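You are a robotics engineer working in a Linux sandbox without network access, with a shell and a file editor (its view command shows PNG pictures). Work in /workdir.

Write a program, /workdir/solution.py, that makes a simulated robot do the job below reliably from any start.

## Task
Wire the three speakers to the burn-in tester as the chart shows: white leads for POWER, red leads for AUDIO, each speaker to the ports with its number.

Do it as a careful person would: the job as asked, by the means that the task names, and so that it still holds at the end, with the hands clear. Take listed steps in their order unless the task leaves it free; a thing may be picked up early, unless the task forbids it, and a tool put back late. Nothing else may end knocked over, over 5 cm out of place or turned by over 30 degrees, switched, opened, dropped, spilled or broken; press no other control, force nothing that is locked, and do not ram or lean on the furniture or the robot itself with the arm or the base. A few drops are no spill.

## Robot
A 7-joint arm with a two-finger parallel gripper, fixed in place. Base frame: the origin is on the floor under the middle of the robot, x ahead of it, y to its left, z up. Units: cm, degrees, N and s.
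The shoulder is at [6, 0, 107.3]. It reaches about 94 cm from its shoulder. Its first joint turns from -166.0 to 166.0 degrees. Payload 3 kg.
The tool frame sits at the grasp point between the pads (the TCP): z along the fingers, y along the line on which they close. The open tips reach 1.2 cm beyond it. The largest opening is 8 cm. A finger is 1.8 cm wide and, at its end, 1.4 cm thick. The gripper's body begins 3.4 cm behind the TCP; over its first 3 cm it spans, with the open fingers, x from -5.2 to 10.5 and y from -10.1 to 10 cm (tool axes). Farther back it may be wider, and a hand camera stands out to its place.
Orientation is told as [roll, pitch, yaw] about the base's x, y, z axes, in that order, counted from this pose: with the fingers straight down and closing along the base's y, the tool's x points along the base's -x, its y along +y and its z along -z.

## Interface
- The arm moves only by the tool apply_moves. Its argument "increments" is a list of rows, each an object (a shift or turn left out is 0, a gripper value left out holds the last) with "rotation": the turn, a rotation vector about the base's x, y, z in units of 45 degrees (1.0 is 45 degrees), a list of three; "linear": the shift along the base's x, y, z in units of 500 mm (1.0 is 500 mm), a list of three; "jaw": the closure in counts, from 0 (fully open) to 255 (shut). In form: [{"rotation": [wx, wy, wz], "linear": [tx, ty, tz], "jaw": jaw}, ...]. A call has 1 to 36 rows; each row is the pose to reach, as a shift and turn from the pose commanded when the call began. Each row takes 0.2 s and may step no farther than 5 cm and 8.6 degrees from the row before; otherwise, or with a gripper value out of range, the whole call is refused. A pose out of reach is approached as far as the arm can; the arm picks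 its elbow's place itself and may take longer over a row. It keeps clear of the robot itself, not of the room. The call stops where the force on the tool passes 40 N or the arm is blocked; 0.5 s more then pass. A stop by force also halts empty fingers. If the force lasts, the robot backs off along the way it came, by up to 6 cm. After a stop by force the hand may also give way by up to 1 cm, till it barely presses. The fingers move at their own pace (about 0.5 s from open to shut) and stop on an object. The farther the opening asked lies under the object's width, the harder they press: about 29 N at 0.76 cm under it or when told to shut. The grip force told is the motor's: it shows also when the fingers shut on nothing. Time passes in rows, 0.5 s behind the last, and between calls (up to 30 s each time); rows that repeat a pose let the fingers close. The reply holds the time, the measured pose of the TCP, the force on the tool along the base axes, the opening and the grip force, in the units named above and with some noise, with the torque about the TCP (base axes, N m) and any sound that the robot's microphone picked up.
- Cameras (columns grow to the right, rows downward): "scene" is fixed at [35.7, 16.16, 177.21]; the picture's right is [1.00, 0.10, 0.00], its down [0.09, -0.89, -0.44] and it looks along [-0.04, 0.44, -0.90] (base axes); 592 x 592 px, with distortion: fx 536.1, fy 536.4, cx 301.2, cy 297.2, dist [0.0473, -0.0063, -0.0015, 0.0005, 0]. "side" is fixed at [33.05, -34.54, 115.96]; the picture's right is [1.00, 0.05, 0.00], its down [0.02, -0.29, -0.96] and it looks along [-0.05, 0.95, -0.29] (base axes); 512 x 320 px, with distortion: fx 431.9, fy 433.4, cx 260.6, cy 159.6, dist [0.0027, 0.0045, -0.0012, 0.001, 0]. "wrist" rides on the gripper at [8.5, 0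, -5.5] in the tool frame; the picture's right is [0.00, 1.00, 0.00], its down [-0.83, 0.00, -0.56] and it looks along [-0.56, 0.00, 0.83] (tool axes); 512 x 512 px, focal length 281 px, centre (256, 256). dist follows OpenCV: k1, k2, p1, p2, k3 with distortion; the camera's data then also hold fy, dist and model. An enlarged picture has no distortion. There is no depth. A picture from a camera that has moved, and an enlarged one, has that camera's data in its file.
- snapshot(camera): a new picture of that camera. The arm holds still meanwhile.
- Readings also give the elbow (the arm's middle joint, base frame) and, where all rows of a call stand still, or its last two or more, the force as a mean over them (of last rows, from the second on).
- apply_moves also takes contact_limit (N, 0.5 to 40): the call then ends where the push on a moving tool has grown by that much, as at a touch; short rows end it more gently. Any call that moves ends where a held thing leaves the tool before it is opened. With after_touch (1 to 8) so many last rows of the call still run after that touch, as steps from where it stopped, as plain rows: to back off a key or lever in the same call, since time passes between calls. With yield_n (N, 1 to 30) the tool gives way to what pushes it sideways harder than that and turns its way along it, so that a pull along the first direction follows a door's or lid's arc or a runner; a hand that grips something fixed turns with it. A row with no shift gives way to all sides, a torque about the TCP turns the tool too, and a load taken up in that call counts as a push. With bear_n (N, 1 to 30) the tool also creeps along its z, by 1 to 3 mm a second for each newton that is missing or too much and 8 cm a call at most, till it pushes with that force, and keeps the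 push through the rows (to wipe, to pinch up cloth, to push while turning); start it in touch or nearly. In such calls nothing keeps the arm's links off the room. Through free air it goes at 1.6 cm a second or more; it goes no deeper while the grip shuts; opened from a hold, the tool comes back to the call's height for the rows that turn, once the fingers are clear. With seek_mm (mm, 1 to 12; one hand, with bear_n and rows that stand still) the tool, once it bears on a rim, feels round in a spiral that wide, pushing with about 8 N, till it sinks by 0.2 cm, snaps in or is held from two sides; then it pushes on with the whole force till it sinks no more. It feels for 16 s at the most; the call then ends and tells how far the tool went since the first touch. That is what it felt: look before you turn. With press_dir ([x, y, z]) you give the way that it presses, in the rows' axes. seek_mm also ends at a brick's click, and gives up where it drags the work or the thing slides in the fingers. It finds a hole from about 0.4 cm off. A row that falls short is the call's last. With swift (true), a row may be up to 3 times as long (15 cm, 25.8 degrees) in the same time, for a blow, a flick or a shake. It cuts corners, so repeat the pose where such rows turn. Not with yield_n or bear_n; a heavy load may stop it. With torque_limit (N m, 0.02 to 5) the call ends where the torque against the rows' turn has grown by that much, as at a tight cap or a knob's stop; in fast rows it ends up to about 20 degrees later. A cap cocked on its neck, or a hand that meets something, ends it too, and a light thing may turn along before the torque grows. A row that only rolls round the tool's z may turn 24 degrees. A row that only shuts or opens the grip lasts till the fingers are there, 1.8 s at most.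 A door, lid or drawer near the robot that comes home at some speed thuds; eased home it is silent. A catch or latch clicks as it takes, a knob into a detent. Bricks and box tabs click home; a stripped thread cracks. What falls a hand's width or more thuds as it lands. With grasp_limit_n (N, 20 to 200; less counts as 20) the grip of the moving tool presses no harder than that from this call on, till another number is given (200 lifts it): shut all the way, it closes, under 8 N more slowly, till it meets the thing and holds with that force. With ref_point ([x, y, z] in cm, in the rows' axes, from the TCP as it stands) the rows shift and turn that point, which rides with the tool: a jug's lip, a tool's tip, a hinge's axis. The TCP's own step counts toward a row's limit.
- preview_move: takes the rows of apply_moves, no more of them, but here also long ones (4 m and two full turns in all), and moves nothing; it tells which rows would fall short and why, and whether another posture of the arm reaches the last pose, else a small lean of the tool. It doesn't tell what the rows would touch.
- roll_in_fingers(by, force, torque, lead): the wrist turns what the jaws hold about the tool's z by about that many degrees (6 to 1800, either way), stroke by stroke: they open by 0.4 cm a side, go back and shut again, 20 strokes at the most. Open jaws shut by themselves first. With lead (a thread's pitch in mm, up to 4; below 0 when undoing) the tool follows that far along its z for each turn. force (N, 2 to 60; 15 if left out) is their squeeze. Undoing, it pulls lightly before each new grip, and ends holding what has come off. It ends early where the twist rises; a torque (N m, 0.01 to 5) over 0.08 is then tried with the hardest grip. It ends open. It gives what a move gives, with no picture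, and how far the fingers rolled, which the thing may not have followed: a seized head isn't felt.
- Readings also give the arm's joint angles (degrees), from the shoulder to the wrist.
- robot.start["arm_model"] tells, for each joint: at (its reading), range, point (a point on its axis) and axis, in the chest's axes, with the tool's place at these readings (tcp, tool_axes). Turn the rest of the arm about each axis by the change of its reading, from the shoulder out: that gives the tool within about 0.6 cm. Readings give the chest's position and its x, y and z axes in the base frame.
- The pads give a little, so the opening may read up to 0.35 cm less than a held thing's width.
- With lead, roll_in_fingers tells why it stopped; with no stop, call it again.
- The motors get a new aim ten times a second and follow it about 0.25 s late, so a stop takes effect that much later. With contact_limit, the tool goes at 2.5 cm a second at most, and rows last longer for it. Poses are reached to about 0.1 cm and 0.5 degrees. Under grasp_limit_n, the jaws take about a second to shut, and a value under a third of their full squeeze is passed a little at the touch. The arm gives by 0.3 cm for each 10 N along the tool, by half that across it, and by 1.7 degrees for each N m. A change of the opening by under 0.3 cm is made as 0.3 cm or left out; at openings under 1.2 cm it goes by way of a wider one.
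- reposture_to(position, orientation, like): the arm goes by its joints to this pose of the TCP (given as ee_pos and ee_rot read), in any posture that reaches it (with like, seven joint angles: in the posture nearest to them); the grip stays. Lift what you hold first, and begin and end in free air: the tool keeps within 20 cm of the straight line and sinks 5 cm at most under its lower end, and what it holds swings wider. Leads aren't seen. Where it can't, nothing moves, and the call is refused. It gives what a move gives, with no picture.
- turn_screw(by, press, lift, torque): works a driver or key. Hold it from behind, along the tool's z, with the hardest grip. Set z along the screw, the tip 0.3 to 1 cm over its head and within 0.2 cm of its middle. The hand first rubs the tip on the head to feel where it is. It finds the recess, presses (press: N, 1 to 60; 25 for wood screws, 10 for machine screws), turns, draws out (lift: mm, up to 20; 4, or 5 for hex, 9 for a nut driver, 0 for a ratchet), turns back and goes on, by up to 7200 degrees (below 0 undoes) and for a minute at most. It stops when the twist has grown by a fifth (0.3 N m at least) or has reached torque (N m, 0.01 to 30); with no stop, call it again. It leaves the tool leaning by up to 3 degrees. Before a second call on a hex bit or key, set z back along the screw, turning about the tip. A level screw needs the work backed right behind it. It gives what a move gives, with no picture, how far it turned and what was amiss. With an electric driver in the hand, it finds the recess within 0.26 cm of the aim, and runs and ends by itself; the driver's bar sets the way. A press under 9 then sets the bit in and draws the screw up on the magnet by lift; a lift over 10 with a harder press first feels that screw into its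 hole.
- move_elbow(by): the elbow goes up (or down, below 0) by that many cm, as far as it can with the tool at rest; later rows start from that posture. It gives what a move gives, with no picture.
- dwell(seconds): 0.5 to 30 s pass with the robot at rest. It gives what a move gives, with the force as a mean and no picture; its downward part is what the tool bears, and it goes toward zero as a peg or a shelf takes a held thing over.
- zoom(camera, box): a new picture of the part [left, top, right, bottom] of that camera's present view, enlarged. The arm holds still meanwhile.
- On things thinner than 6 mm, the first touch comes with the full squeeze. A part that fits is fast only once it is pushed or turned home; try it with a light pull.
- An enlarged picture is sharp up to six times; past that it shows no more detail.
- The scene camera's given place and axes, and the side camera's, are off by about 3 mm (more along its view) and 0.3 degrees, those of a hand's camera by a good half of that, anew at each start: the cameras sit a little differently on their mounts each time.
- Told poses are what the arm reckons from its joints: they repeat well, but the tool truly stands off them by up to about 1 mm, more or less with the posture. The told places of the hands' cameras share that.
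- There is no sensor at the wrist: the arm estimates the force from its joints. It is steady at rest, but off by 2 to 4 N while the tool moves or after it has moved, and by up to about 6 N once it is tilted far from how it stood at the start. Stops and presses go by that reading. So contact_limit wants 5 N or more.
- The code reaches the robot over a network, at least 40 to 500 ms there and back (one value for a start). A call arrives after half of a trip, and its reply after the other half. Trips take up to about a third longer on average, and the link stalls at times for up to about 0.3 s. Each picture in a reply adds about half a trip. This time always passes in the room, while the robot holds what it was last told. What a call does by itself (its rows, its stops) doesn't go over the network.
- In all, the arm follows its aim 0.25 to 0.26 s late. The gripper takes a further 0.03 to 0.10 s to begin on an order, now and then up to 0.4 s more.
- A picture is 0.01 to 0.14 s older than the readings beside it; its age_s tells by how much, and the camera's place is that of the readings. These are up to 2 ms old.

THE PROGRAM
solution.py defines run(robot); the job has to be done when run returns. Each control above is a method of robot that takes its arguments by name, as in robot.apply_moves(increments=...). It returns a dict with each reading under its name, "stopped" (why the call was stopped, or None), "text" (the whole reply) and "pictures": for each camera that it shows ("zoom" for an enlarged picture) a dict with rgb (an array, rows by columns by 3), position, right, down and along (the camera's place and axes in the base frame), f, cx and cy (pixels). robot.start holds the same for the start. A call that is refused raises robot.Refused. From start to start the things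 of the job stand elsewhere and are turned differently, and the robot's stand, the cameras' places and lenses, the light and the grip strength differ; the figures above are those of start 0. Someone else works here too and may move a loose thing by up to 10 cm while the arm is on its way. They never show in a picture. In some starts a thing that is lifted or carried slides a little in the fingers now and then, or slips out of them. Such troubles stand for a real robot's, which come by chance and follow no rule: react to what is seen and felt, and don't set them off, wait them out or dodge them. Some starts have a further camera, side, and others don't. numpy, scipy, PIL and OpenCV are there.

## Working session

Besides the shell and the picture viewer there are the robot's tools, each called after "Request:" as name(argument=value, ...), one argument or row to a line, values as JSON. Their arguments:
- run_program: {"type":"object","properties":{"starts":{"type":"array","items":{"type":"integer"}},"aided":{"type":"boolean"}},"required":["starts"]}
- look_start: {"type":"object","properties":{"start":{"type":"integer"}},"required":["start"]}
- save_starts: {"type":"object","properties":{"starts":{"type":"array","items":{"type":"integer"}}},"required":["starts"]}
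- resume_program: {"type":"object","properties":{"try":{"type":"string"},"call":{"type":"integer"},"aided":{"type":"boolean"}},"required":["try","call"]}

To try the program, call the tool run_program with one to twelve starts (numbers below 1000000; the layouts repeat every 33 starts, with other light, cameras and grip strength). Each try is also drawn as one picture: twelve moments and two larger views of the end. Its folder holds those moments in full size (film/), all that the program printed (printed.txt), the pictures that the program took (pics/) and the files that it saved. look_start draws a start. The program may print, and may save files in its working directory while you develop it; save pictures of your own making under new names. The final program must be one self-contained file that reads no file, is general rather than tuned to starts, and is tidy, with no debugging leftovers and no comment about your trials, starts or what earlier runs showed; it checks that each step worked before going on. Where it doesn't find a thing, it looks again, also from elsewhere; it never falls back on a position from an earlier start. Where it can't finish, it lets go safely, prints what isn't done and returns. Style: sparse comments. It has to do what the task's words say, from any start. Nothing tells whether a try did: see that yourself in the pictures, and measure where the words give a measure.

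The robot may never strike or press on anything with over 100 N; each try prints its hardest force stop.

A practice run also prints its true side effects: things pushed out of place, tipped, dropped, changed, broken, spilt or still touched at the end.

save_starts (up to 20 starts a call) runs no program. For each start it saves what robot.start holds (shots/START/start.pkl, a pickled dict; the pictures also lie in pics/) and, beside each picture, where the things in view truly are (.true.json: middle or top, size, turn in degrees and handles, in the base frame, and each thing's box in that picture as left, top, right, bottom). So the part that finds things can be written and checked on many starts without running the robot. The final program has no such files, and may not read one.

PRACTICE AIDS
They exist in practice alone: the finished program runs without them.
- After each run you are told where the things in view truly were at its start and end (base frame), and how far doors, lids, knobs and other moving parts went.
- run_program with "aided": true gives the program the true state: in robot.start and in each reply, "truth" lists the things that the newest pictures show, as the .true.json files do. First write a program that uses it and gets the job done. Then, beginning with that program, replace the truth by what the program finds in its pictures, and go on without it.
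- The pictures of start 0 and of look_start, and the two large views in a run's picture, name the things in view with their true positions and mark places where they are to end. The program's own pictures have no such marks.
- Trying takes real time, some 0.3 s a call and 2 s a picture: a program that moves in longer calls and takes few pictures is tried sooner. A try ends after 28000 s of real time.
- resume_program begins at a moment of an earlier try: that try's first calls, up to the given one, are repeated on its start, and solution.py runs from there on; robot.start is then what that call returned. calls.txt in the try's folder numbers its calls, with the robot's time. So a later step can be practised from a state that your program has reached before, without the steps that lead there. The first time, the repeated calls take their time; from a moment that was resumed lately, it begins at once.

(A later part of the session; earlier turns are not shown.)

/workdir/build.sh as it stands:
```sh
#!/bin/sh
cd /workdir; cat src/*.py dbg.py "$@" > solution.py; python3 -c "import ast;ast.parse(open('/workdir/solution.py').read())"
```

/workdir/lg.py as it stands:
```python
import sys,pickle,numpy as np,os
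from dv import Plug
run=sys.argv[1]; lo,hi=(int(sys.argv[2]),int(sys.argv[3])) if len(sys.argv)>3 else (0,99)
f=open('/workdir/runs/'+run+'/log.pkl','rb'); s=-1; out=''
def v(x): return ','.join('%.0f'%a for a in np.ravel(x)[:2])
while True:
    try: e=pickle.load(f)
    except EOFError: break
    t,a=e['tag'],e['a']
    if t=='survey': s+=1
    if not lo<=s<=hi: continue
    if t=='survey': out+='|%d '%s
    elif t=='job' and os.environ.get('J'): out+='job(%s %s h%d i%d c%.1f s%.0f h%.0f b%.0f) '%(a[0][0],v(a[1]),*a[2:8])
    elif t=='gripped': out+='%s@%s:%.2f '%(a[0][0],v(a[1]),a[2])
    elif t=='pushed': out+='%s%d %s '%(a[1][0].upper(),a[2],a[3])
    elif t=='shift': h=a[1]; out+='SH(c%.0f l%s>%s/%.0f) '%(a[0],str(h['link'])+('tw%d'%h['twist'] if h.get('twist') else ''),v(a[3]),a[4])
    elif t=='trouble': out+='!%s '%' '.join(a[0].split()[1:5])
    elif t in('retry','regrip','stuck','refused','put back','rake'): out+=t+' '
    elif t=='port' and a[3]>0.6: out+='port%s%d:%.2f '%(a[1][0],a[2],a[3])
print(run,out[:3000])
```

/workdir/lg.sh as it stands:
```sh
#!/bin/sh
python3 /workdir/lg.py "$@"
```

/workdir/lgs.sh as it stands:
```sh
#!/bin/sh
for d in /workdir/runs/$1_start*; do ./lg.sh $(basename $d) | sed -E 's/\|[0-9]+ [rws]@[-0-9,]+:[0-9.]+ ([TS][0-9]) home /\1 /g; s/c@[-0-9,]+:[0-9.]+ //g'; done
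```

View /workdir/runs/042_start179/film.png

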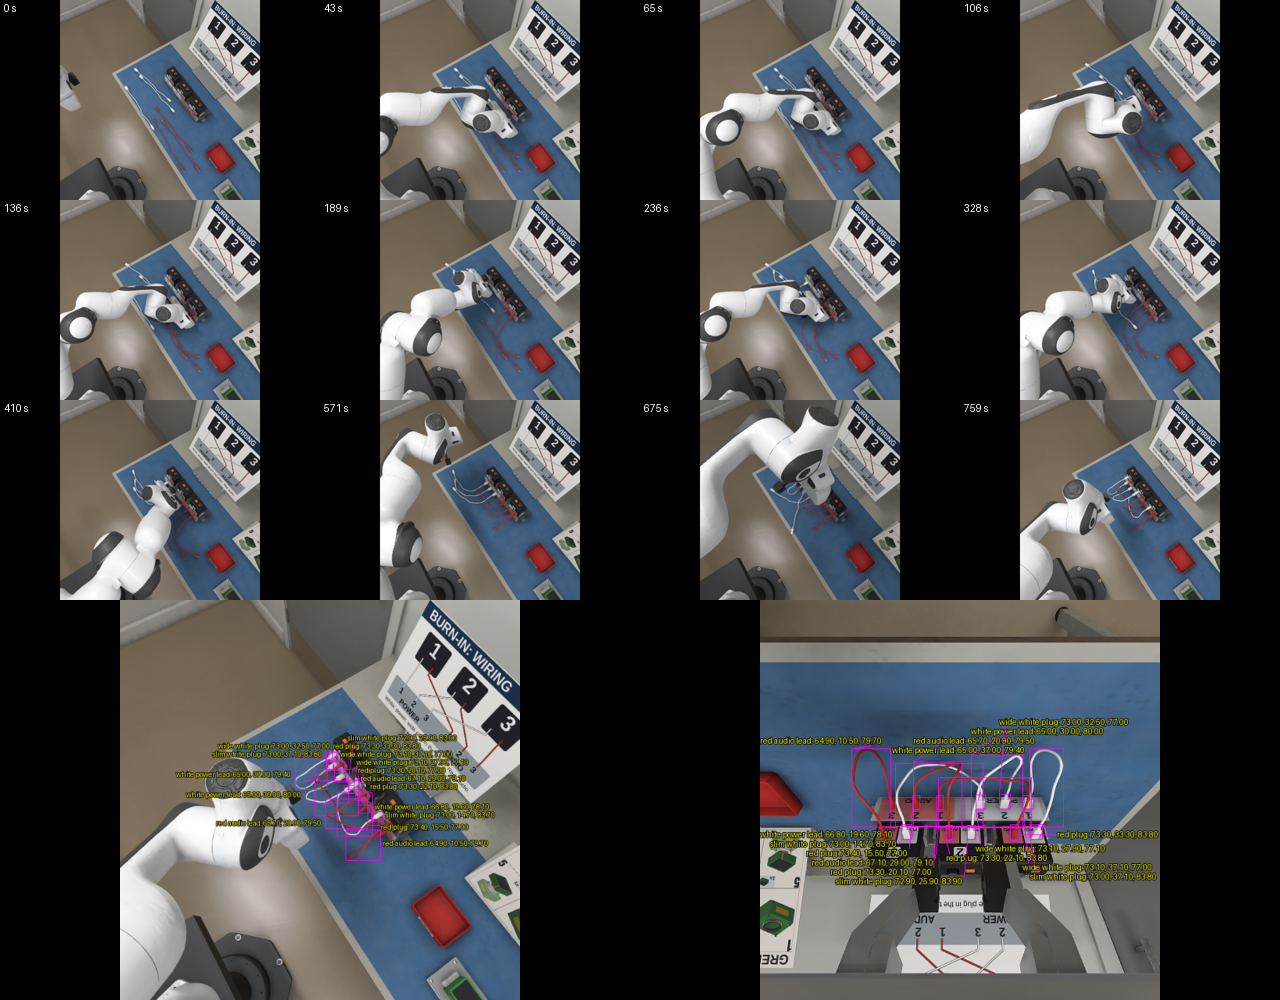

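```bash
cd /workdir && python3 mkres.py 034_start194 9; ./build.sh res.py; ./lg.sh 034_start194 | cut -c1-1500
```

```text
resume at ['264', '365.3', 's', 'reposture_to'] t 365.0
034_start194 |0 SH(c13 l4>-18,-13/90) c@-21,-0:0.18 |1 !plug is no longer |2 w@-32,-18:1.52 T0 home |3 SH(c5 l6>-10,-17/105) c@-13,-12:0.22 |4 w@-9,-15:1.52 T1 home |5 w@-33,-21:1.52 T2 home |6 r@25,-15:0.85 T5 home |7 r@7,-17:0.85 T4 home |8 r@32,-21:0.85 T3 home |9 SH(c8 l0>-0,-19/-68) c@-9,-23:0.70 !plug does not lie |10 SH(c2 l0tw-60>-0,-19/-68) c@-9,-23:0.70 |11 SH(c4 l0>-0,-19/-68) c@2,-23:1.29 !plug does not lie |12 SH(c3 l0tw60>5,-19/-96) c@2,-23:1.29 |13 r@20,-22:0.85 S3 home |14 r@27,-19:0.85 S4 home |15 r@34,-14:0.85 S5 home |16 s@2,-15:0.70 !plug does not lie |17 SH(c3 l0tw-60>-0,-19/-68) c@2,-14:0.70 |18 SH(c7 l0>-0,-19/-68) c@2,-23:0.70 !plug does not lie |19 SH(c4 l0tw60>2,-19/-82) c@3,-23:1.29 |20 s@3,-20:0.70 !plug does not lie |21 SH(c1 l0tw-60>-0,-19/-68) c@3,-20:0.74 |22 SH(c7 l4>-0,-17/-54) c@-3,-23:0.26 |23 SH(c6 l0>-0,-17/-54) c@0,-18:0.70 !plug does not lie |24 SH(c2 l0tw60>-2,-19/-40) c@1,-18:0.70 |25 SH(c7 l0>-0,-19/-68) c@-0,-24:0.70 !plug does not lie |26 SH(c1 l0tw-60>-0,-19/-68) c@0,-24:0.70 |27 SH(c9 l4>-19,-19/82) c@-11,-23:0.22 |28 SH(c3 l0>-21,-17/82) c@-22,-18:1.18 !arm did not get |29 SH(c4 l4>-21,-17/82) c@-18,-19:0.18 |30 SH(c4 l6>-21,-17/82) c@-15,-20:0.26 |31 SH(c5 l0>-21,-17/82) c@-20,-17:1.18 |32 SH(c7 l6>-21,-17/82) c@-15,-20:0.22 |33 SH(c6 l0>-21,-17/82) c@-20,-17:1.26 !plug does not lie |34 SH(c1 l0tw60>-17,-17/54) c@-21,-17:1.29 !arm did not get |35 SH(c8 l4>-19,-19/82) c@-15,-20:0.22 |36 s@-18,-20:1.15 S2 home |37 SH(c3 l4>-20,-1
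```

Request:
resume_program(
  try="034_start194",
  call=264,
)

```text
start 194: the program ran to its end; ended at 1081 s after 477 calls; force stops 0; side effects: none; picture: runs/043_start194/film.png
truly, at the start (base frame, cm): white power lead middle [13.5, 60.4, 74.2]; wide white plug middle [3.7, 71.9, 74.4], turned 40.0 degrees; slim white plug middle [23.2, 48.9, 74.4], turned -140.0 degrees; red audio lead middle [40.5, 35.2, 74.2]; red plug middle [30.0, 46.5, 74.5], turned 43.0 degrees; red plug middle [51.0, 23.9, 74.5], turned -137.0 degrees; white power lead middle [18.1, 62.5, 74.2]; wide white plug middle [7.4, 73.2, 74.4], turned 45.0 degrees; slim white plug middle [28.7, 51.9, 74.4], turned -135.0 degrees; red audio lead middle [42.6, 46.2, 74.5]; red plug middle [35.4, 59.8, 74.5], turned 26.0 degrees; red plug middle [51.0, 33.2, 74.5], turned -146.0 degrees; white power lead middle [33.9, 67.4, 74.2]; wide white plug middle [26.4, 80.6, 74.4], turned 27.0 degrees; slim white plug middle [42.6, 55.2, 74.4], turned -141.0 degrees; red audio lead middle [48.3, 40.0, 74.3]
truly, at the end (base frame, cm): white power lead middle [37.2, 59.2, 79.9]; wide white plug middle [38.9, 64.4, 77.0], turned -49.0 degrees; slim white plug middle [47.9, 55.2, 83.7], turned -61.0 degrees; red audio lead middle [34.4, 61.5, 79.1]; red plug middle [35.4, 68.4, 83.8], turned -45.0 degrees; red plug middle [44.7, 59.0, 77.0], turned -45.0 degrees; white power lead middle [25.2, 64.1, 77.0]; wide white plug middle [32.6, 70.7, 77.0], turned -40.0 degrees; slim white plug middle [15.7, 70.0, 74.8], turned -29.0 degrees; red audio lead middle [45.3, 46.5, 79.8]; red plug middle [51.2, 52.5, 83.8], turned -46.0 degrees; red plug middle [51.2, 52.5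, 77.0], turned -45.0 degrees; white power lead middle [31.3, 62.3, 80.2]; wide white plug middle [35.8, 67.6, 77.0], turned 135.0 degrees; slim white plug middle [40.2, 63.0, 83.7], turned 129.0 degrees; red audio lead middle [39.0, 56.8, 80.0]
DONE 11
```

```bash
cd /workdir && ./lg.sh 043_start194 | cut -c1-2500; grep -c . runs/043_start194/log.txt; grep -E "FORCE|trouble" runs/043_start194/log.txt | cut -c1-200
```

```text
043_start194 |0 SH(c8 l0>-0,-19/-68) c@-9,-23:0.70 !plug does not lie |1 SH(c9 l7>-29,-11/54) c@-16,-21:0.22 |2 r@20,-22:0.85 S3 home |3 r@27,-19:0.89 S4 home |4 r@34,-14:0.89 S5 home |5 SH(c8 l0>-23,-11/68) c@-29,-14:1.15 |6 s@-22,-12:1.15 S1 home |7 SH(c21 l0>-20,-20/96) c@-22,-19:1.18 |8 SH(c7 l0>-27,-12/40) c@-22,-17:1.15 |9 SH(c11 l0>-17,-17/54) c@-27,-12:1.15 |10 SH(c8 l0>-26,-15/96) c@-20,-20:1.15 |11 SH(c11 l6>-29,-20/96) c@-19,-17:0.30 |12 s@-26,-16:1.15 S2 home |13 SH(c17 l0>-28,-19/82) c@-2,-21:1.15 !arm did not get |14 s@-18,-19:0.70 !plug does not lie |15 SH(c19 l0tw60>-25,-15/40) c@-18,-19:0.70 |16 s@-14,-22:0.70 !plug does not lie |17 SH(c17 l4>7,-17/-96) c@-10,-22:0.22 |18 s@4,-21:0.70 !plug does not lie |19 SH(c25 l0tw-60>-34,-13/82) c@4,-21:0.70 !arm did not get 
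253
11 t381 trouble the plug does not lie flat None
227 t896 trouble the arm did not get where it was sent stopped in row 18: the force on the tool changed by as much as was asked; the commanded pose now lies on the row's line, as far along as the tool
232 t922 trouble the plug does not lie flat None
240 t975 trouble the plug does not lie flat None
248 t1030 trouble the plug does not lie flat None
252 t1071 trouble the arm did not get where it was sent stopped in row 14: the force on the tool changed by as much as was asked; the commanded pose now lies on the row's line, as far along as the too
```

```bash
cd /workdir && cat sv2.py | head -30; python3 sv2.py 043_start194:7,8,10,12,13,14,16,18
```

```text
from dv import *
ims=[];lab=[]
for a in sys.argv[1:]:
    run,idx=a.split(':'); L=load(run,['survey'])
    for i in eval('[%s]'%idx):
        ims.append(drawmap(Map(L[i]['a'][2],(-42,50),(-29,10),0.08,L[i]['mat_edge']),L[i]['a'][1],0.42)); lab.append(run[9:]+':%d'%i)
show(ims,3,lab)
```

View /workdir/v/a.png

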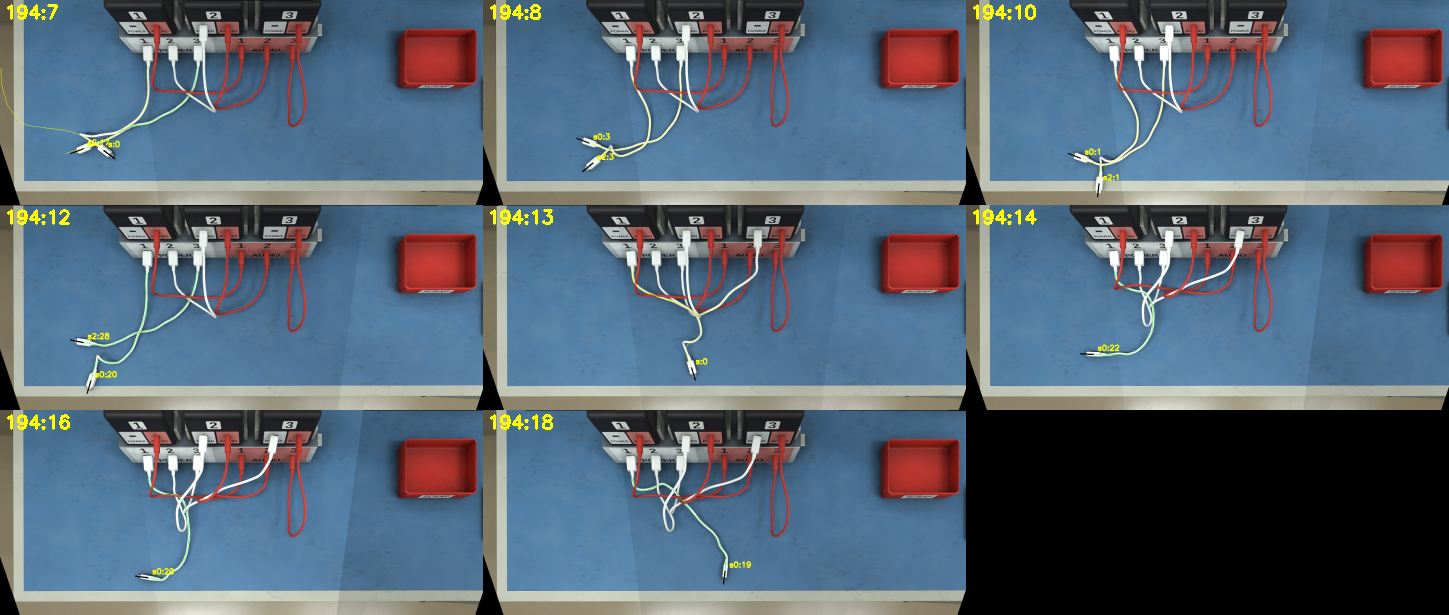

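```bash
cd /workdir && ./build.sh
```

```text
(no output)
```

Request:
run_program(
  starts=[204,206,208,210,211,214,217,219,223,226,227,228],
)

```text
start 204: the program ran to its end; ended at 658 s after 462 calls; force stops 0; side effects: none; picture: runs/044_start204/film.png
truly, at the start (base frame, cm): white power lead middle [41.6, 23.3, 74.2]; wide white plug middle [41.6, 38.4, 74.4], turned 0.0 degrees; slim white plug middle [41.7, 8.2, 74.4], turned -180.0 degrees; red audio lead middle [49.0, -19.1, 74.2]; red plug middle [46.1, -3.9, 74.5], turned 11.0 degrees; red plug middle [51.8, -34.2, 74.5], turned -169.0 degrees; white power lead middle [55.4, 18.2, 74.4]; wide white plug middle [46.0, 29.8, 74.5], turned 47.0 degrees; slim white plug middle [62.0, 4.8, 74.4], turned -160.0 degrees; red audio lead middle [58.5, -4.4, 74.4]; red plug middle [62.7, 10.2, 74.6], turned -26.0 degrees; red plug middle [57.8, -19.7, 74.5], turned -176.0 degrees; white power lead middle [55.0, 26.9, 74.2]; wide white plug middle [58.0, 41.8, 74.4], turned -11.0 degrees; slim white plug middle [52.4, 12.2, 74.4], turned 171.0 degrees; red audio lead middle [53.1, -11.4, 74.2]
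truly, at the end (base frame, cm): white power lead middle [55.0, 22.0, 79.3]; wide white plug middle [63.1, 22.1, 77.0], turned -89.0 degrees; slim white plug middle [63.0, 22.1, 83.8], turned -89.0 degrees; red audio lead middle [55.5, 5.6, 79.6]; red plug middle [63.3, 0.5, 77.0], turned -90.0 degrees; red plug middle [63.4, 7.1, 83.8], turned -90.0 degrees; white power lead middle [55.3, 13.4, 79.1]; wide white plug middle [63.1, 17.5, 76.9], turned -89.0 degrees; slim white plug middle [63.0, 10.9, 83.8], turned -90.0 degrees; red audio lead middle [57.0, 13.7, 78.4]; red plug middle [63.3, 18.3, 83.8], turned -90.0 degrees; red plug middle [63.4, 5.1, 77.0], turned -91.0 degrees; white power lead middle [56.7, 4.7, 78.5]; wide white plug middle [63.1, 12.9, 77.0], turned -89.0 degrees; slim white plug middle [63.0, -0.3, 83.8], turned -89.0 degrees; red audio lead middle [54.9, -4.5, 79.6]
DONE 12

start 206: the program ran to its end; ended at 625 s after 497 calls; force stops 0; side effects: none; picture: runs/044_start206/film.png
truly, at the start (base frame, cm): white power lead middle [37.8, 46.6, 74.2]; wide white plug middle [38.7, 61.8, 74.4], turned -3.0 degrees; slim white plug middle [36.9, 31.6, 74.4], turned 177.0 degrees; red audio lead middle [40.7, 2.7, 74.2]; red plug middle [39.4, 18.0, 74.5], turned 5.0 degrees; red plug middle [41.9, -12.7, 74.5], turned -175.0 degrees; white power lead middle [42.6, 49.2, 74.2]; wide white plug middle [42.5, 64.3, 74.4], turned 0.0 degrees; slim white plug middle [42.6, 34.2, 74.4], turned -180.0 degrees; red audio lead middle [52.9, 21.5, 74.2]; red plug middle [55.9, 36.6, 74.5], turned -12.0 degrees; red plug middle [49.9, 6.4, 74.5], turned 169.0 degrees; white power lead middle [51.7, 44.2, 74.2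]; wide white plug middle [50.2, 59.2, 74.4], turned 8.0 degrees; slim white plug middle [52.1, 29.1, 74.4], turned -180.0 degrees; red audio lead middle [48.8, 10.1, 74.2]
truly, at the end (base frame, cm): white power lead middle [50.3, 32.6, 79.6]; wide white plug middle [58.0, 37.4, 77.0], turned -86.0 degrees; slim white plug middle [58.0, 30.9, 83.8], turned -90.0 degrees; red audio lead middle [50.4, 25.5, 79.8]; red plug middle [58.4, 20.5, 77.0], turned -91.0 degrees; red plug middle [58.3, 27.1, 83.8], turned -89.0 degrees; white power lead middle [51.7, 24.7, 78.7]; wide white plug middle [58.1, 32.9, 77.0], turned -88.0 degrees; slim white plug middle [58.0, 19.7, 83.9], turned -90.0 degrees; red audio lead middle [49.9, 15.2, 79.8]; red plug middle [58.3, 15.9, 83.8], turned -91.0 degrees; red plug middle [58.4, 15.9, 77.0], turned -91.0 degrees; white power lead middle [50.0, 42.0, 79.1]; wide white plug middle [58.1, 42.1, 77.0], turned -89.0 degrees; slim white plug middle [58.0, 42.1, 83.8], turned -90.0 degrees; red audio lead middle [51.3, 33.0, 78.4]
DONE 12

start 208: the program ran to its end; ended at 591 s after 439 calls; force stops 0; side effects: none; picture: runs/044_start208/film.png
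truly, at the start (base frame, cm): white power lead middle [50.7, -7.6, 74.2]; wide white plug middle [61.1, 3.3, 74.4], turned -44.0 degrees; slim white plug middle [40.3, -18.5, 74.4], turned 136.0 degrees; red audio lead middle [29.6, -37.5, 74.3]; red plug middle [39.0, -25.4, 74.5], turned -36.0 degrees; red plug middle [18.0, -47.4, 74.5], turned 121.0 degrees; white power lead middle [56.2, -26.0, 74.2]; wide white plug middle [65.4, -14.0, 74.4], turned -37.0 degrees; slim white plug middle [47.0, -37.9, 74.4], turned 143.0 degrees; red audio lead middle [42.0, -37.6, 74.2]; red plug middle [52.1, -26.0, 74.5], turned -41.0 degrees; red plug middle [31.9, -49.3, 74.5], turned 139.0 degrees; white power lead middle [69.0, -22.5, 74.2]; wide white plug middle [82.3, -15.2, 74.4], turned -61.0 degrees; slim white plug middle [56.0, -30.0, 74.4], turned 120.0 degrees; red audio lead middle [33.6, -33.6, 74.4]
truly, at the end (base frame, cm): white power lead middle [46.9, -33.6, 78.8]; wide white plug middle [57.3, -32.0, 77.0], turned -134.0 degrees; slim white plug middle [47.8, -41.2, 83.8], turned -134.0 degrees; red audio lead middle [52.8, -27.1, 78.6]; red plug middle [52.0, -37.7, 77.0], turned -135.0 degrees; red plug middle [61.2, -28.3, 83.7], turned -135.0 degrees; white power lead middle [52.0, -26.4, 78.9]; wide white plug middle [60.6, -28.7, 77.0], turned -135.0 degrees; slim white plug middle [55.8, -33.3, 83.8], turned -135.0 degrees; red audio lead middle [39.2, -38.4, 79.3]; red plug middle [45.4, -44.2, 83.8], turned -135.0 degrees; red plug middle [45.4, -44.1, 77.0], turned -135.0 degrees; white power lead middle [58.0, -19.7, 79.5]; wide white plug middle [63.7, -25.5, 77.0], turned -133.0 degrees; slim white plug middle [63.7, -25.4, 83.9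], turned -135.0 degrees; red audio lead middle [46.8, -31.7, 79.8]
DONE 12

start 210: the program ran to its end; ended at 798 s after 461 calls; force stops 0; side effects: none; picture: runs/044_start210/film.png
truly, at the start (base frame, cm): white power lead middle [6.4, 46.0, 74.2]; wide white plug middle [-3.4, 57.5, 74.4], turned 40.0 degrees; slim white plug middle [16.1, 34.5, 74.4], turned -140.0 degrees; red audio lead middle [30.9, 24.3, 74.2]; red plug middle [19.8, 35.0, 74.5], turned 46.0 degrees; red plug middle [42.0, 13.7, 74.5], turned -134.0 degrees; white power lead middle [15.8, 56.9, 74.2]; wide white plug middle [4.0, 66.4, 74.4], turned 47.0 degrees; slim white plug middle [28.5, 49.1, 74.4], turned -117.0 degrees; red audio lead middle [33.2, 41.3, 74.2]; red plug middle [19.9, 49.0, 74.5], turned 58.0 degrees; red plug middle [46.4, 33.4, 74.5], turned -121.0 degrees; white power lead middle [5.6, 55.0, 74.2]; wide white plug middle [-5.7, 65.1, 74.4], turned 48.0 degrees; slim white plug middle [16.7, 45.0, 74.4], turned -132.0 degrees; red audio lead middle [34.4, 31.6, 74.2]
truly, at the end (base frame, cm): white power lead middle [29.5, 43.3, 78.8]; wide white plug middle [28.5, 53.7, 76.9], turned -43.0 degrees; slim white plug middle [37.7, 44.3, 83.8], turned -45.0 degrees; red audio lead middle [28.2, 43.2, 79.8]; red plug middle [37.4, 45.2, 77.0], turned -45.0 degrees; red plug middle [32.7, 49.8, 83.8], turned -45.0 degrees; white power lead middle [16.2, 54.4, 79.2]; wide white plug middle [21.9, 60.1, 76.9], turned -43.0 degrees; slim white plug middle [21.8, 60.1, 83.8], turned -45.0 degrees; red audio lead middle [35.5, 35.4, 79.1]; red plug middle [40.6, 41.9, 83.8], turned -45.0 degrees; red plug middle [40.5, 41.8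, 77.0], turned -45.0 degrees; white power lead middle [23.1, 48.1, 79.6]; wide white plug middle [25.2, 56.9, 77.0], turned -42.0 degrees; slim white plug middle [29.8, 52.3, 83.8], turned -45.0 degrees; red audio lead middle [23.5, 49.0, 78.4]
DONE 12

start 211: the program ran to its end; ended at 967 s after 588 calls; force stops 2, the hardest at 45 N; side effects: none; picture: runs/044_start211/film.png
truly, at the start (base frame, cm): white power lead middle [1.9, 48.6, 74.2]; wide white plug middle [-8.9, 59.1, 74.4], turned 46.0 degrees; slim white plug middle [12.7, 38.0, 74.4], turned -134.0 degrees; red audio lead middle [39.3, 29.2, 74.3]; red plug middle [30.5, 41.8, 74.5], turned 28.0 degrees; red plug middle [49.0, 17.3, 74.5], turned -144.0 degrees; white power lead middle [4.0, 55.5, 74.2]; wide white plug middle [-6.8, 66.1, 74.4], turned 45.0 degrees; slim white plug middle [14.6, 44.8, 74.4], turned -135.0 degrees; red audio lead middle [25.0, 32.1, 74.2]; red plug middle [13.4, 42.2, 74.5], turned 49.0 degrees; red plug middle [36.6, 22.0, 74.5], turned -131.0 degrees; white power lead middle [11.7, 63.7, 74.2]; wide white plug middle [4.7, 77.1, 74.4], turned 27.0 degrees; slim white plug middle [18.5, 50.3, 74.4], turned -153.0 degrees; red audio lead middle [32.2, 41.0, 74.6]
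truly, at the end (base frame, cm): white power lead middle [24.2, 47.8, 78.7]; wide white plug middle [24.8, 57.2, 77.0], turned -46.0 degrees; slim white plug middle [34.1, 47.9, 83.8], turned -47.0 degrees; red audio lead middle [32.5, 38.8, 78.9]; red plug middle [37.1, 45.4, 83.8], turned 136.0 degrees; red plug middle [37.1, 45.4, 77.0], turned 135.0 degrees; white power lead middle [20.0, 52.2, 78.4]; wide white plug middle [21.7, 60.5, 77.0], turned -44.0 degrees; slim white plug middle [25.6, 56.0, 83.4], turned -61.0 degrees; red audio lead middle [25.1, 47.1, 78.7]; red plug middle [33.8, 48.7, 77.0], turned -45.0 degrees; red plug middle [29.2, 53.3, 83.8], turned -45.0 degrees; white power lead middle [12.3, 58.5, 78.7]; wide white plug middle [18.4, 63.8, 77.0], turned -44.0 degrees; slim white plug middle [18.1, 63.8, 83.7], turned -51.0 degrees; red audio lead middle [20.4, 52.2, 78.5]
DONE 12

start 214: the program ran to its end; ended at 540 s after 429 calls; force stops 1, the hardest at 40 N; side effects: none; picture: runs/044_start214/film.png
truly, at the start (base frame, cm): white power lead middle [4.4, 61.5, 74.2]; wide white plug middle [-5.8, 72.7, 74.4], turned 42.0 degrees; slim white plug middle [14.4, 50.3, 74.4], turned -138.0 degrees; red audio lead middle [35.2, 35.3, 74.2]; red plug middle [23.7, 45.4, 74.5], turned 49.0 degrees; red plug middle [46.8, 25.1, 74.5], turned -131.0 degrees; white power lead middle [7.5, 66.1, 74.2]; wide white plug middle [-3.2, 76.8, 74.4], turned 45.0 degrees; slim white plug middle [18.1, 55.4, 74.4], turned -135.0 degrees; red audio lead middle [33.4, 56.6, 74.2]; red plug middle [23.0, 67.9, 74.5], turned 43.0 degrees; red plug middle [43.8, 45.2, 74.5], turned -138.0 degrees; white power lead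 middle [21.0, 65.3, 74.4]; wide white plug middle [7.1, 71.3, 74.4], turned 66.0 degrees; slim white plug middle [34.7, 59.2, 74.5], turned -115.0 degrees; red audio lead middle [39.1, 45.8, 74.2]
truly, at the end (base frame, cm): white power lead middle [30.2, 57.6, 78.7]; wide white plug middle [28.5, 67.9, 77.0], turned -44.0 degrees; slim white plug middle [37.7, 58.5, 83.8], turned -45.0 degrees; red audio lead middle [28.3, 57.0, 79.5]; red plug middle [32.7, 63.9, 83.8], turned -45.0 degrees; red plug middle [37.4, 59.3, 77.0], turned -45.0 degrees; white power lead middle [23.1, 62.3, 79.6]; wide white plug middle [25.2, 71.1, 77.0], turned -44.0 degrees; slim white plug middle [29.8, 66.4, 83.8], turned -46.0 degrees; red audio lead middle [35.1, 49.7, 79.2]; red plug middle [40.6, 56.0, 83.8], turned -45.0 degrees; red plug middle [40.6, 56.0, 77.0], turned -45.0 degrees; white power lead middle [16.1, 68.8, 79.1]; wide white plug middle [21.9, 74.4, 77.0], turned -45.0 degrees; slim white plug middle [21.8, 74.3, 83.8], turned -46.0 degrees; red audio lead middle [23.5, 63.1, 78.5]
DONE 12

start 217: the program ran to its end; ended at 787 s after 532 calls; force stops 0; side effects: none; picture: runs/044_start217/film.png
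truly, at the start (base frame, cm): white power lead middle [10.1, 48.1, 74.2]; wide white plug middle [-0.9, 58.5, 74.4], turned 47.0 degrees; slim white plug middle [21.0, 37.8, 74.4], turned -133.0 degrees; red audio lead middle [48.1, 21.7, 74.4]; red plug middle [34.8, 29.4, 74.6], turned 58.0 degrees; red plug middle [61.7, 14.4, 74.5], turned -119.0 degrees; white power lead middle [28.8, 52.3, 74.2]; wide white plug middle [17.4, 62.4, 74.4], turned 49.0 degrees; slim white plug middle [40.0, 42.4, 74.4], turned -132.0 degrees; red audio lead middle [40.8, 24.4, 74.2]; red plug middle [30.6, 36.0, 74.5], turned 41.0 degrees; red plug middle [50.9, 12.8, 74.5], turned -139.0 degrees; white power lead middle [17.8, 58.1, 74.2]; wide white plug middle [10.1, 71.2, 74.4], turned 30.0 degrees; slim white plug middle [25.4, 45.2, 74.4], turned -150.0 degrees; red audio lead middle [45.6, 42.5, 74.3]
truly, at the end (base frame, cm): white power lead middle [37.2, 43.3, 78.5]; wide white plug middle [35.6, 53.7, 77.0], turned -42.0 degrees; slim white plug middle [44.8, 44.3, 83.7], turned -44.0 degrees; red audio lead middle [37.4, 41.3, 79.4]; red plug middle [39.8, 49.8, 83.8], turned -45.0 degrees; red plug middle [44.4, 45.1, 77.0], turned -43.0 degrees; white power lead middle [23.0, 54.9, 78.9]; wide white plug middle [29.0, 60.2, 77.0], turned -43.0 degrees; slim white plug middle [28.9, 60.2, 83.8], turned -45.0 degrees; red audio lead middle [30.6, 48.9, 78.4]; red plug middle [41.2, 48.4, 77.0], turned -45.0 degrees; red plug middle [31.8, 57.7, 83.8], turned -45.0 degrees; white power lead middle [30.1, 48.2, 79.6]; wide white plug middle [32.3, 57.0, 77.0], turned -44.0 degrees; slim white plug middle [36.8, 52.2, 83.9], turned -46.0 degrees; red audio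 lead middle [40.5, 38.0, 80.0]
DONE 12

start 219: the program ran to its end; ended at 805 s after 491 calls; force stops 0; side effects: none; picture: runs/044_start219/film.png
truly, at the start (base frame, cm): white power lead middle [7.7, 51.2, 74.2]; wide white plug middle [-2.3, 62.6, 74.4], turned 41.0 degrees; slim white plug middle [17.5, 39.8, 74.4], turned -139.0 degrees; red audio lead middle [32.0, 32.9, 74.3]; red plug middle [21.1, 43.7, 74.5], turned 46.0 degrees; red plug middle [42.7, 21.8, 74.5], turned -136.0 degrees; white power lead middle [24.0, 58.3, 74.4]; wide white plug middle [13.6, 69.2, 74.4], turned 49.0 degrees; slim white plug middle [33.3, 46.5, 74.4], turned -142.0 degrees; red audio lead middle [31.9, 46.2, 74.8]; red plug middle [20.9, 37.1, 74.5], turned -33.0 degrees; red plug middle [45.6, 45.2, 74.5], turned 59.0 degrees; white power lead middle [19.9, 60.3, 74.2]; wide white plug middle [6.7, 67.7, 74.4], turned 60.0 degrees; slim white plug middle [33.0, 52.9, 74.4], turned -120.0 degrees; red audio lead middle [36.5, 46.9, 74.4]
truly, at the end (base frame, cm): white power lead middle [23.2, 55.2, 79.6]; wide white plug middle [25.2, 64.1, 77.0], turned -44.0 degrees; slim white plug middle [29.7, 59.4, 83.8], turned -46.0 degrees; red audio lead middle [28.2, 50.3, 79.8]; red plug middle [37.3, 52.2, 77.0], turned -45.0 degrees; red plug middle [32.7, 56.9, 83.8], turned -45.0 degrees; white power lead middle [16.2, 61.6, 79.0]; wide white plug middle [22.0, 67.3, 77.0], turned -44.0 degrees; slim white plug middle [21.9, 67.2, 83.7], turned -45.0 degrees; red audio lead middle [23.6, 56.2, 78.4]; red plug middle [24.8, 64.8, 83.8], turned -46.0 degrees; red plug middle [34.1, 55.5, 77.0], turned -45.0 degrees; white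 power lead middle [29.9, 50.5, 78.5]; wide white plug middle [28.5, 60.8, 76.9], turned -44.0 degrees; slim white plug middle [37.6, 51.3, 83.8], turned -45.0 degrees; red audio lead middle [35.1, 42.6, 79.3]
DONE 12

start 223: the program ran to its end; ended at 706 s after 497 calls; force stops 0; side effects: none; picture: runs/044_start223/film.png
truly, at the start (base frame, cm): white power lead middle [8.1, 42.8, 74.2]; wide white plug middle [-2.8, 53.2, 74.4], turned 46.0 degrees; slim white plug middle [19.0, 32.4, 74.4], turned -134.0 degrees; red audio lead middle [43.7, 20.2, 74.3]; red plug middle [30.2, 27.6, 74.5], turned 59.0 degrees; red plug middle [57.2, 12.7, 74.5], turned -119.0 degrees; white power lead middle [9.7, 49.2, 74.2]; wide white plug middle [-1.2, 59.8, 74.4], turned 46.0 degrees; slim white plug middle [20.4, 38.7, 74.4], turned -134.0 degrees; red audio lead middle [32.9, 35.0, 74.7]; red plug middle [30.1, 50.2, 74.5], turned -170.0 degrees; red plug middle [35.1, 19.9, 74.5], turned 3.0 degrees; white power lead middle [21.8, 50.8, 74.2]; wide white plug middle [11.2, 61.5, 74.4], turned 40.0 degrees; slim white plug middle [34.0, 42.5, 74.4], turned -116.0 degrees; red audio lead middle [37.6, 31.5, 74.3]
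truly, at the end (base frame, cm): white power lead middle [26.5, 45.0, 78.3]; wide white plug middle [28.7, 53.5, 76.9], turned -44.0 degrees; slim white plug middle [33.3, 48.7, 83.7], turned -46.0 degrees; red audio lead middle [27.6, 44.0, 79.8]; red plug middle [37.6, 44.9, 77.0], turned -45.0 degrees; red plug middle [28.3, 54.2, 83.8], turned -45.0 degrees; white power lead middle [19.7, 50.9, 79.3]; wide white plug middle [25.4, 56.7, 76.9], turned -44.0 degrees; slim white plug middle [25.4, 56.6, 83.9], turned -45.0 degrees; red audio lead middle [38.4, 32.3, 79.3]; red plug middle [44.1, 38.3, 83.8], turned 135.0 degrees; red plug middle [44.1, 38.3, 77.0], turned 135.0 degrees; white power lead middle [33.3, 39.8, 79.0]; wide white plug middle [31.9, 50.1, 77.0], turned -43.0 degrees; slim white plug middle [41.2, 40.8, 83.8], turned -45.0 degrees; red audio lead middle [31.8, 39.5, 79.8]
DONE 12

start 226: the program ran to its end; ended at 726 s after 510 calls; force stops 0; side effects: none; picture: runs/044_start226/film.png
truly, at the start (base frame, cm): white power lead middle [41.1, 49.7, 74.2]; wide white plug middle [41.0, 64.8, 74.4], turned 0.0 degrees; slim white plug middle [41.1, 34.7, 74.4], turned -180.0 degrees; red audio lead middle [54.4, 21.5, 74.5]; red plug middle [53.0, 36.9, 74.5], turned -175.0 degrees; red plug middle [55.8, 6.1, 74.5], turned 2.0 degrees; white power lead middle [54.9, 44.8, 74.4]; wide white plug middle [47.1, 57.8, 74.4], turned 24.0 degrees; slim white plug middle [63.0, 32.2, 74.4], turned -150.0 degrees; red audio lead middle [46.7, 15.2, 74.2]; red plug middle [44.9, 30.5, 74.5], turned 7.0 degrees; red plug middle [48.5, -0.1, 74.5], turned -173.0 degrees; white power lead middle [57.7, 37.6,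 74.2]; wide white plug middle [56.4, 52.6, 74.4], turned 6.0 degrees; slim white plug middle [59.4, 22.7, 74.4], turned -167.0 degrees; red audio lead middle [54.0, 13.4, 74.3]
truly, at the end (base frame, cm): white power lead middle [55.6, 32.5, 79.6]; wide white plug middle [63.1, 37.5, 77.0], turned -90.0 degrees; slim white plug middle [63.0, 30.9, 83.8], turned -91.0 degrees; red audio lead middle [54.9, 15.7, 79.7]; red plug middle [63.3, 15.9, 83.8], turned 90.0 degrees; red plug middle [63.4, 15.9, 77.0], turned 90.0 degrees; white power lead middle [56.5, 24.9, 78.9]; wide white plug middle [63.1, 32.9, 76.9], turned -88.0 degrees; slim white plug middle [63.0, 19.7, 83.8], turned -90.0 degrees; red audio lead middle [56.0, 26.4, 79.0]; red plug middle [63.3, 20.5, 77.0], turned -91.0 degrees; red plug middle [63.3, 27.1, 83.8], turned -90.0 degrees; white power lead middle [55.0, 42.0, 79.2]; wide white plug middle [63.1, 42.0, 77.0], turned -88.0 degrees; slim white plug middle [63.0, 42.1, 83.8], turned -90.0 degrees; red audio lead middle [55.9, 32.1, 78.9]
DONE 12

start 227: the program ran to its end; ended at 739 s after 489 calls; force stops 0; side effects: none; picture: runs/044_start227/film.png
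truly, at the start (base frame, cm): white power lead middle [13.5, 60.4, 74.2]; wide white plug middle [3.7, 71.9, 74.4], turned 40.0 degrees; slim white plug middle [23.2, 48.9, 74.4], turned -140.0 degrees; red audio lead middle [40.5, 35.2, 74.2]; red plug middle [30.0, 46.5, 74.5], turned 43.0 degrees; red plug middle [51.0, 23.9, 74.5], turned -137.0 degrees; white power lead middle [18.1, 62.5, 74.2]; wide white plug middle [7.4, 73.2, 74.4], turned 45.0 degrees; slim white plug middle [28.7, 51.9, 74.4], turned -135.0 degrees; red audio lead middle [42.6, 46.2, 74.5]; red plug middle [35.4, 59.8, 74.5], turned 26.0 degrees; red plug middle [51.0, 33.2, 74.5], turned -146.0 degrees; white power lead middle [33.9, 67.4, 74.2]; wide white plug middle [26.4, 80.6, 74.4], turned 27.0 degrees; slim white plug middle [42.6, 55.2, 74.4], turned -141.0 degrees; red audio lead middle [48.3, 40.0, 74.3]
truly, at the end (base frame, cm): white power lead middle [33.1, 59.1, 79.4]; wide white plug middle [35.8, 67.6, 77.0], turned -44.0 degrees; slim white plug middle [40.4, 62.9, 83.9], turned -45.0 degrees; red audio lead middle [45.3, 46.4, 79.5]; red plug middle [51.2, 52.5, 77.0], turned -45.0 degrees; red plug middle [51.2, 52.5, 83.8], turned -46.0 degrees; white power lead middle [26.8, 65.1, 79.0]; wide white plug middle [32.5, 70.8, 76.9], turned -43.0 degrees; slim white plug middle [32.4, 70.8, 83.8], turned -45.0 degrees; red audio lead middle [38.7, 54.5, 79.8]; red plug middle [47.9, 55.7, 77.0], turned -40.0 degrees; red plug middle [43.3, 60.4, 83.8], turned -45.0 degrees; white power lead middle [38.7, 54.6, 79.2]; wide white plug middle [39.1, 64.4, 77.0], turned -45.0 degrees; slim white plug middle [48.2, 54.9, 83.9], turned -45.0 degrees; red audio lead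 middle [34.0, 60.6, 78.9]
DONE 12

start 228: the program ran to its end; ended at 645 s after 442 calls; force stops 0; side effects: none; picture: runs/044_start228/film.png
truly, at the start (base frame, cm): white power lead middle [11.1, 49.7, 74.2]; wide white plug middle [0.1, 60.1, 74.4], turned 47.0 degrees; slim white plug middle [22.1, 39.4, 74.4], turned -133.0 degrees; red audio lead middle [40.8, 23.6, 74.2]; red plug middle [29.5, 34.1, 74.5], turned 47.0 degrees; red plug middle [52.1, 13.1, 74.5], turned -133.0 degrees; white power lead middle [21.2, 59.3, 74.2]; wide white plug middle [8.9, 68.1, 74.4], turned 54.0 degrees; slim white plug middle [33.4, 50.5, 74.4], turned -126.0 degrees; red audio lead middle [47.7, 24.8, 74.2]; red plug middle [36.7, 35.6, 74.5], turned 43.0 degrees; red plug middle [59.0, 14.3, 74.5], turned -132.0 degrees; white power lead middle [16.1, 55.0, 74.2]; wide white plug middle [5.2, 65.5, 74.4], turned 46.0 degrees; slim white plug middle [26.9, 44.6, 74.4], turned -134.0 degrees; red audio lead middle [41.4, 34.3, 74.3]
truly, at the end (base frame, cm): white power lead middle [36.6, 43.3, 78.9]; wide white plug middle [35.5, 53.8, 77.0], turned -44.0 degrees; slim white plug middle [44.7, 44.3, 83.8], turned -45.0 degrees; red audio lead middle [42.0, 35.6, 79.5]; red plug middle [47.7, 41.9, 83.8], turned -45.0 degrees; red plug middle [47.6, 41.8, 77.0], turned -45.0 degrees; white power lead middle [25.0, 53.6, 78.7]; wide white plug middle [29.0, 60.2, 77.0], turned -44.0 degrees; slim white plug middle [28.9, 60.2, 83.8], turned -47.0 degrees; red audio lead middle [35.3, 42.9, 79.7]; red plug middle [44.4, 45.1, 77.0], turned -45.0 degrees; red plug middle [39.7, 49.8, 83.8], turned -46.0 degrees; white power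 lead middle [28.2, 50.2, 79.1]; wide white plug middle [32.2, 56.9, 77.0], turned -44.0 degrees; slim white plug middle [36.8, 52.3, 83.8], turned -48.0 degrees; red audio lead middle [30.7, 48.1, 79.2]
DONE 12
```

```bash
cd /workdir && ./lgs.sh 044 | cut -c1-1200; for d in runs/044_*; do grep -H -E "FORCE|trouble" $d/log.txt | cut -c6-230; done
```

```text
044_start204 T5 |1 r@14,-18:0.86 regrip T4 home T0 T3 |4 SH(c9 l4>-10,-17/90) T1 T2 S3 S2 S4 S0 S1 S5 
044_start206 T0 |1 SH(c9 l0>15,-15/90) T5 T1 T4 T2 |6 SH(c7 l0>-2,-19/105) T3 S1 S2 |10 s@-30,-17:1.18 retry retry S0 home S4 S5 S3 
044_start208 |0 SH(c4 l0>-20,-15/90) T0 |2 SH(c4 l0>-10,-17/105) T1 T2 T5 T4 T3 S2 S3 S1 S4 S0 S5 
044_start210 |0 SH(c4 l0>30,-9/-90) T5 T4 T0 T1 T3 |6 SH(c3 l4>-8,-19/90) T2 S0 S1 S2 S3 |12 refused r@35,-13:0.88 S5 home S4 
044_start211 T0 T1 T2 |3 SH(c7 l4>18,-15/90) T5 T4 T3 S0 S1 |9 s@-16,-17:1.18 put back !plug has shifted in |10 s@-14,-20:0.74 !plug does not lie |11 SH(c12 l4>-26,-15/96) |12 s@-24,-14:0.74 !plug does not lie |13 SH(c28 l0tw60>-20,-20/96) |14 s@-20,-22:0.74 !plug does not lie |15 SH(c20 l10>11,-14/-54) S5 S4 S3 |19 SH(c9 l0>8,-15/-40) !plug does not lie |20 SH(c19 l0tw-60>8,-15/-40) |21 SH(c20 l4>10,-12/-40) S2 ports1:0.64 
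044_start214 |0 SH(c15 l0>30,-15/-90) T5 T0 T1 T2 T4 T3 S2 S1 S0 S5 S4 S3 
044_start217 |0 SH(c8 l4>30,-11/-90) T5 |2 SH(c4 l4>-12,-19/105) T0 T1 T2 |6 SH(c9 l5>30,-9/-75) T4 |8 r@6,-17:0.87 regrip T3 home |9 s@-19,-23:1.18 retry retry S2 home S0 S1 S3 |13 SH(c7 l0>32,-11/-68) S5 S4 
044_start219 |0 SH(c15 l0>-15,-17/105) |1 refused w@-14,-17:1.52 T0 home T1 |3 SH(c12 l7>30,-13/-90) T5 T4 T2 T3 S0 S1 |10 s@-21,-22:1.16 retry retry S2 home S3 S5 S4 
044_start223 T0 T1 |2 SH(c7 l0>-2,-19/105) T5 T4 T2 T3 |7 SH(c2 l0>29,-11/-54) S2 S0 S1 |11 refused refused refused refused refused r@21,-22:0.87 S3 home |12 SH(c4 l0>20,-19/-40) |13 SH(c3 l0>29,-11/-54) S5 S4 
044_start226 |0 SH(c8 l0>-20,-19/105) |1 w@-19,-19:1.54 retry T0 home T1 |3 SH(c4 l0>30,-9/-75) T5 T4 T2 |7 SH(c13 l0>10,-19/90) T3 S1 S2 S5 S0 S4 S3 
044_start227 |0 SH(c13 l5>15,-17/90) T0 T1 T5 |4 SH(c8 l0>-5,-17/105) T4 T3 |7 SH(c12 l0>-5,-19/90) T2 S3 S0 S5 S4 |13 SH(c4 l0>-27,-11/68) S1 S2 
044_start228 T0 T1 T5 T4 T3 |5 SH(c4 l4>-2,-19/105) |6 w@-1,-19:1.52 retry T2 home S2 S5 S4 S0 S1 S3 
044_start211/log.txt:227 t501 trouble the plug has shifted in the fingers None
044_start211/log.txt:235 t525 trouble the plug does not lie flat None
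044_start211/log.txt:247 t583 trouble the plug does not lie flat None
044_start211/log.txt:258 t641 trouble the plug does not lie flat None
044_start211/log.txt:320 t798 FORCE [ 19.47 -21.31   1.56] 1.89 [0.7  1.28 0.2 ] stopped in row 12: the force on the tool passed its limit at 40 N (the
044_start211/log.txt:344 t846 trouble the plug does not lie flat None
044_start211/log.txt:347 t867 FORCE [  9.16 -24.12   1.38] 0.73 [ 0.99  1.14 -0.1 ] stopped in row 1: the force on the tool passed its limit at 45 N (the 
044_start214/log.txt:127 t217 FORCE [ 38.16 -18.47   1.48] 2.01 [-1.06  0.78  0.5 ] stopped in row 13: the force on the tool passed its limit at 40 N (the
```

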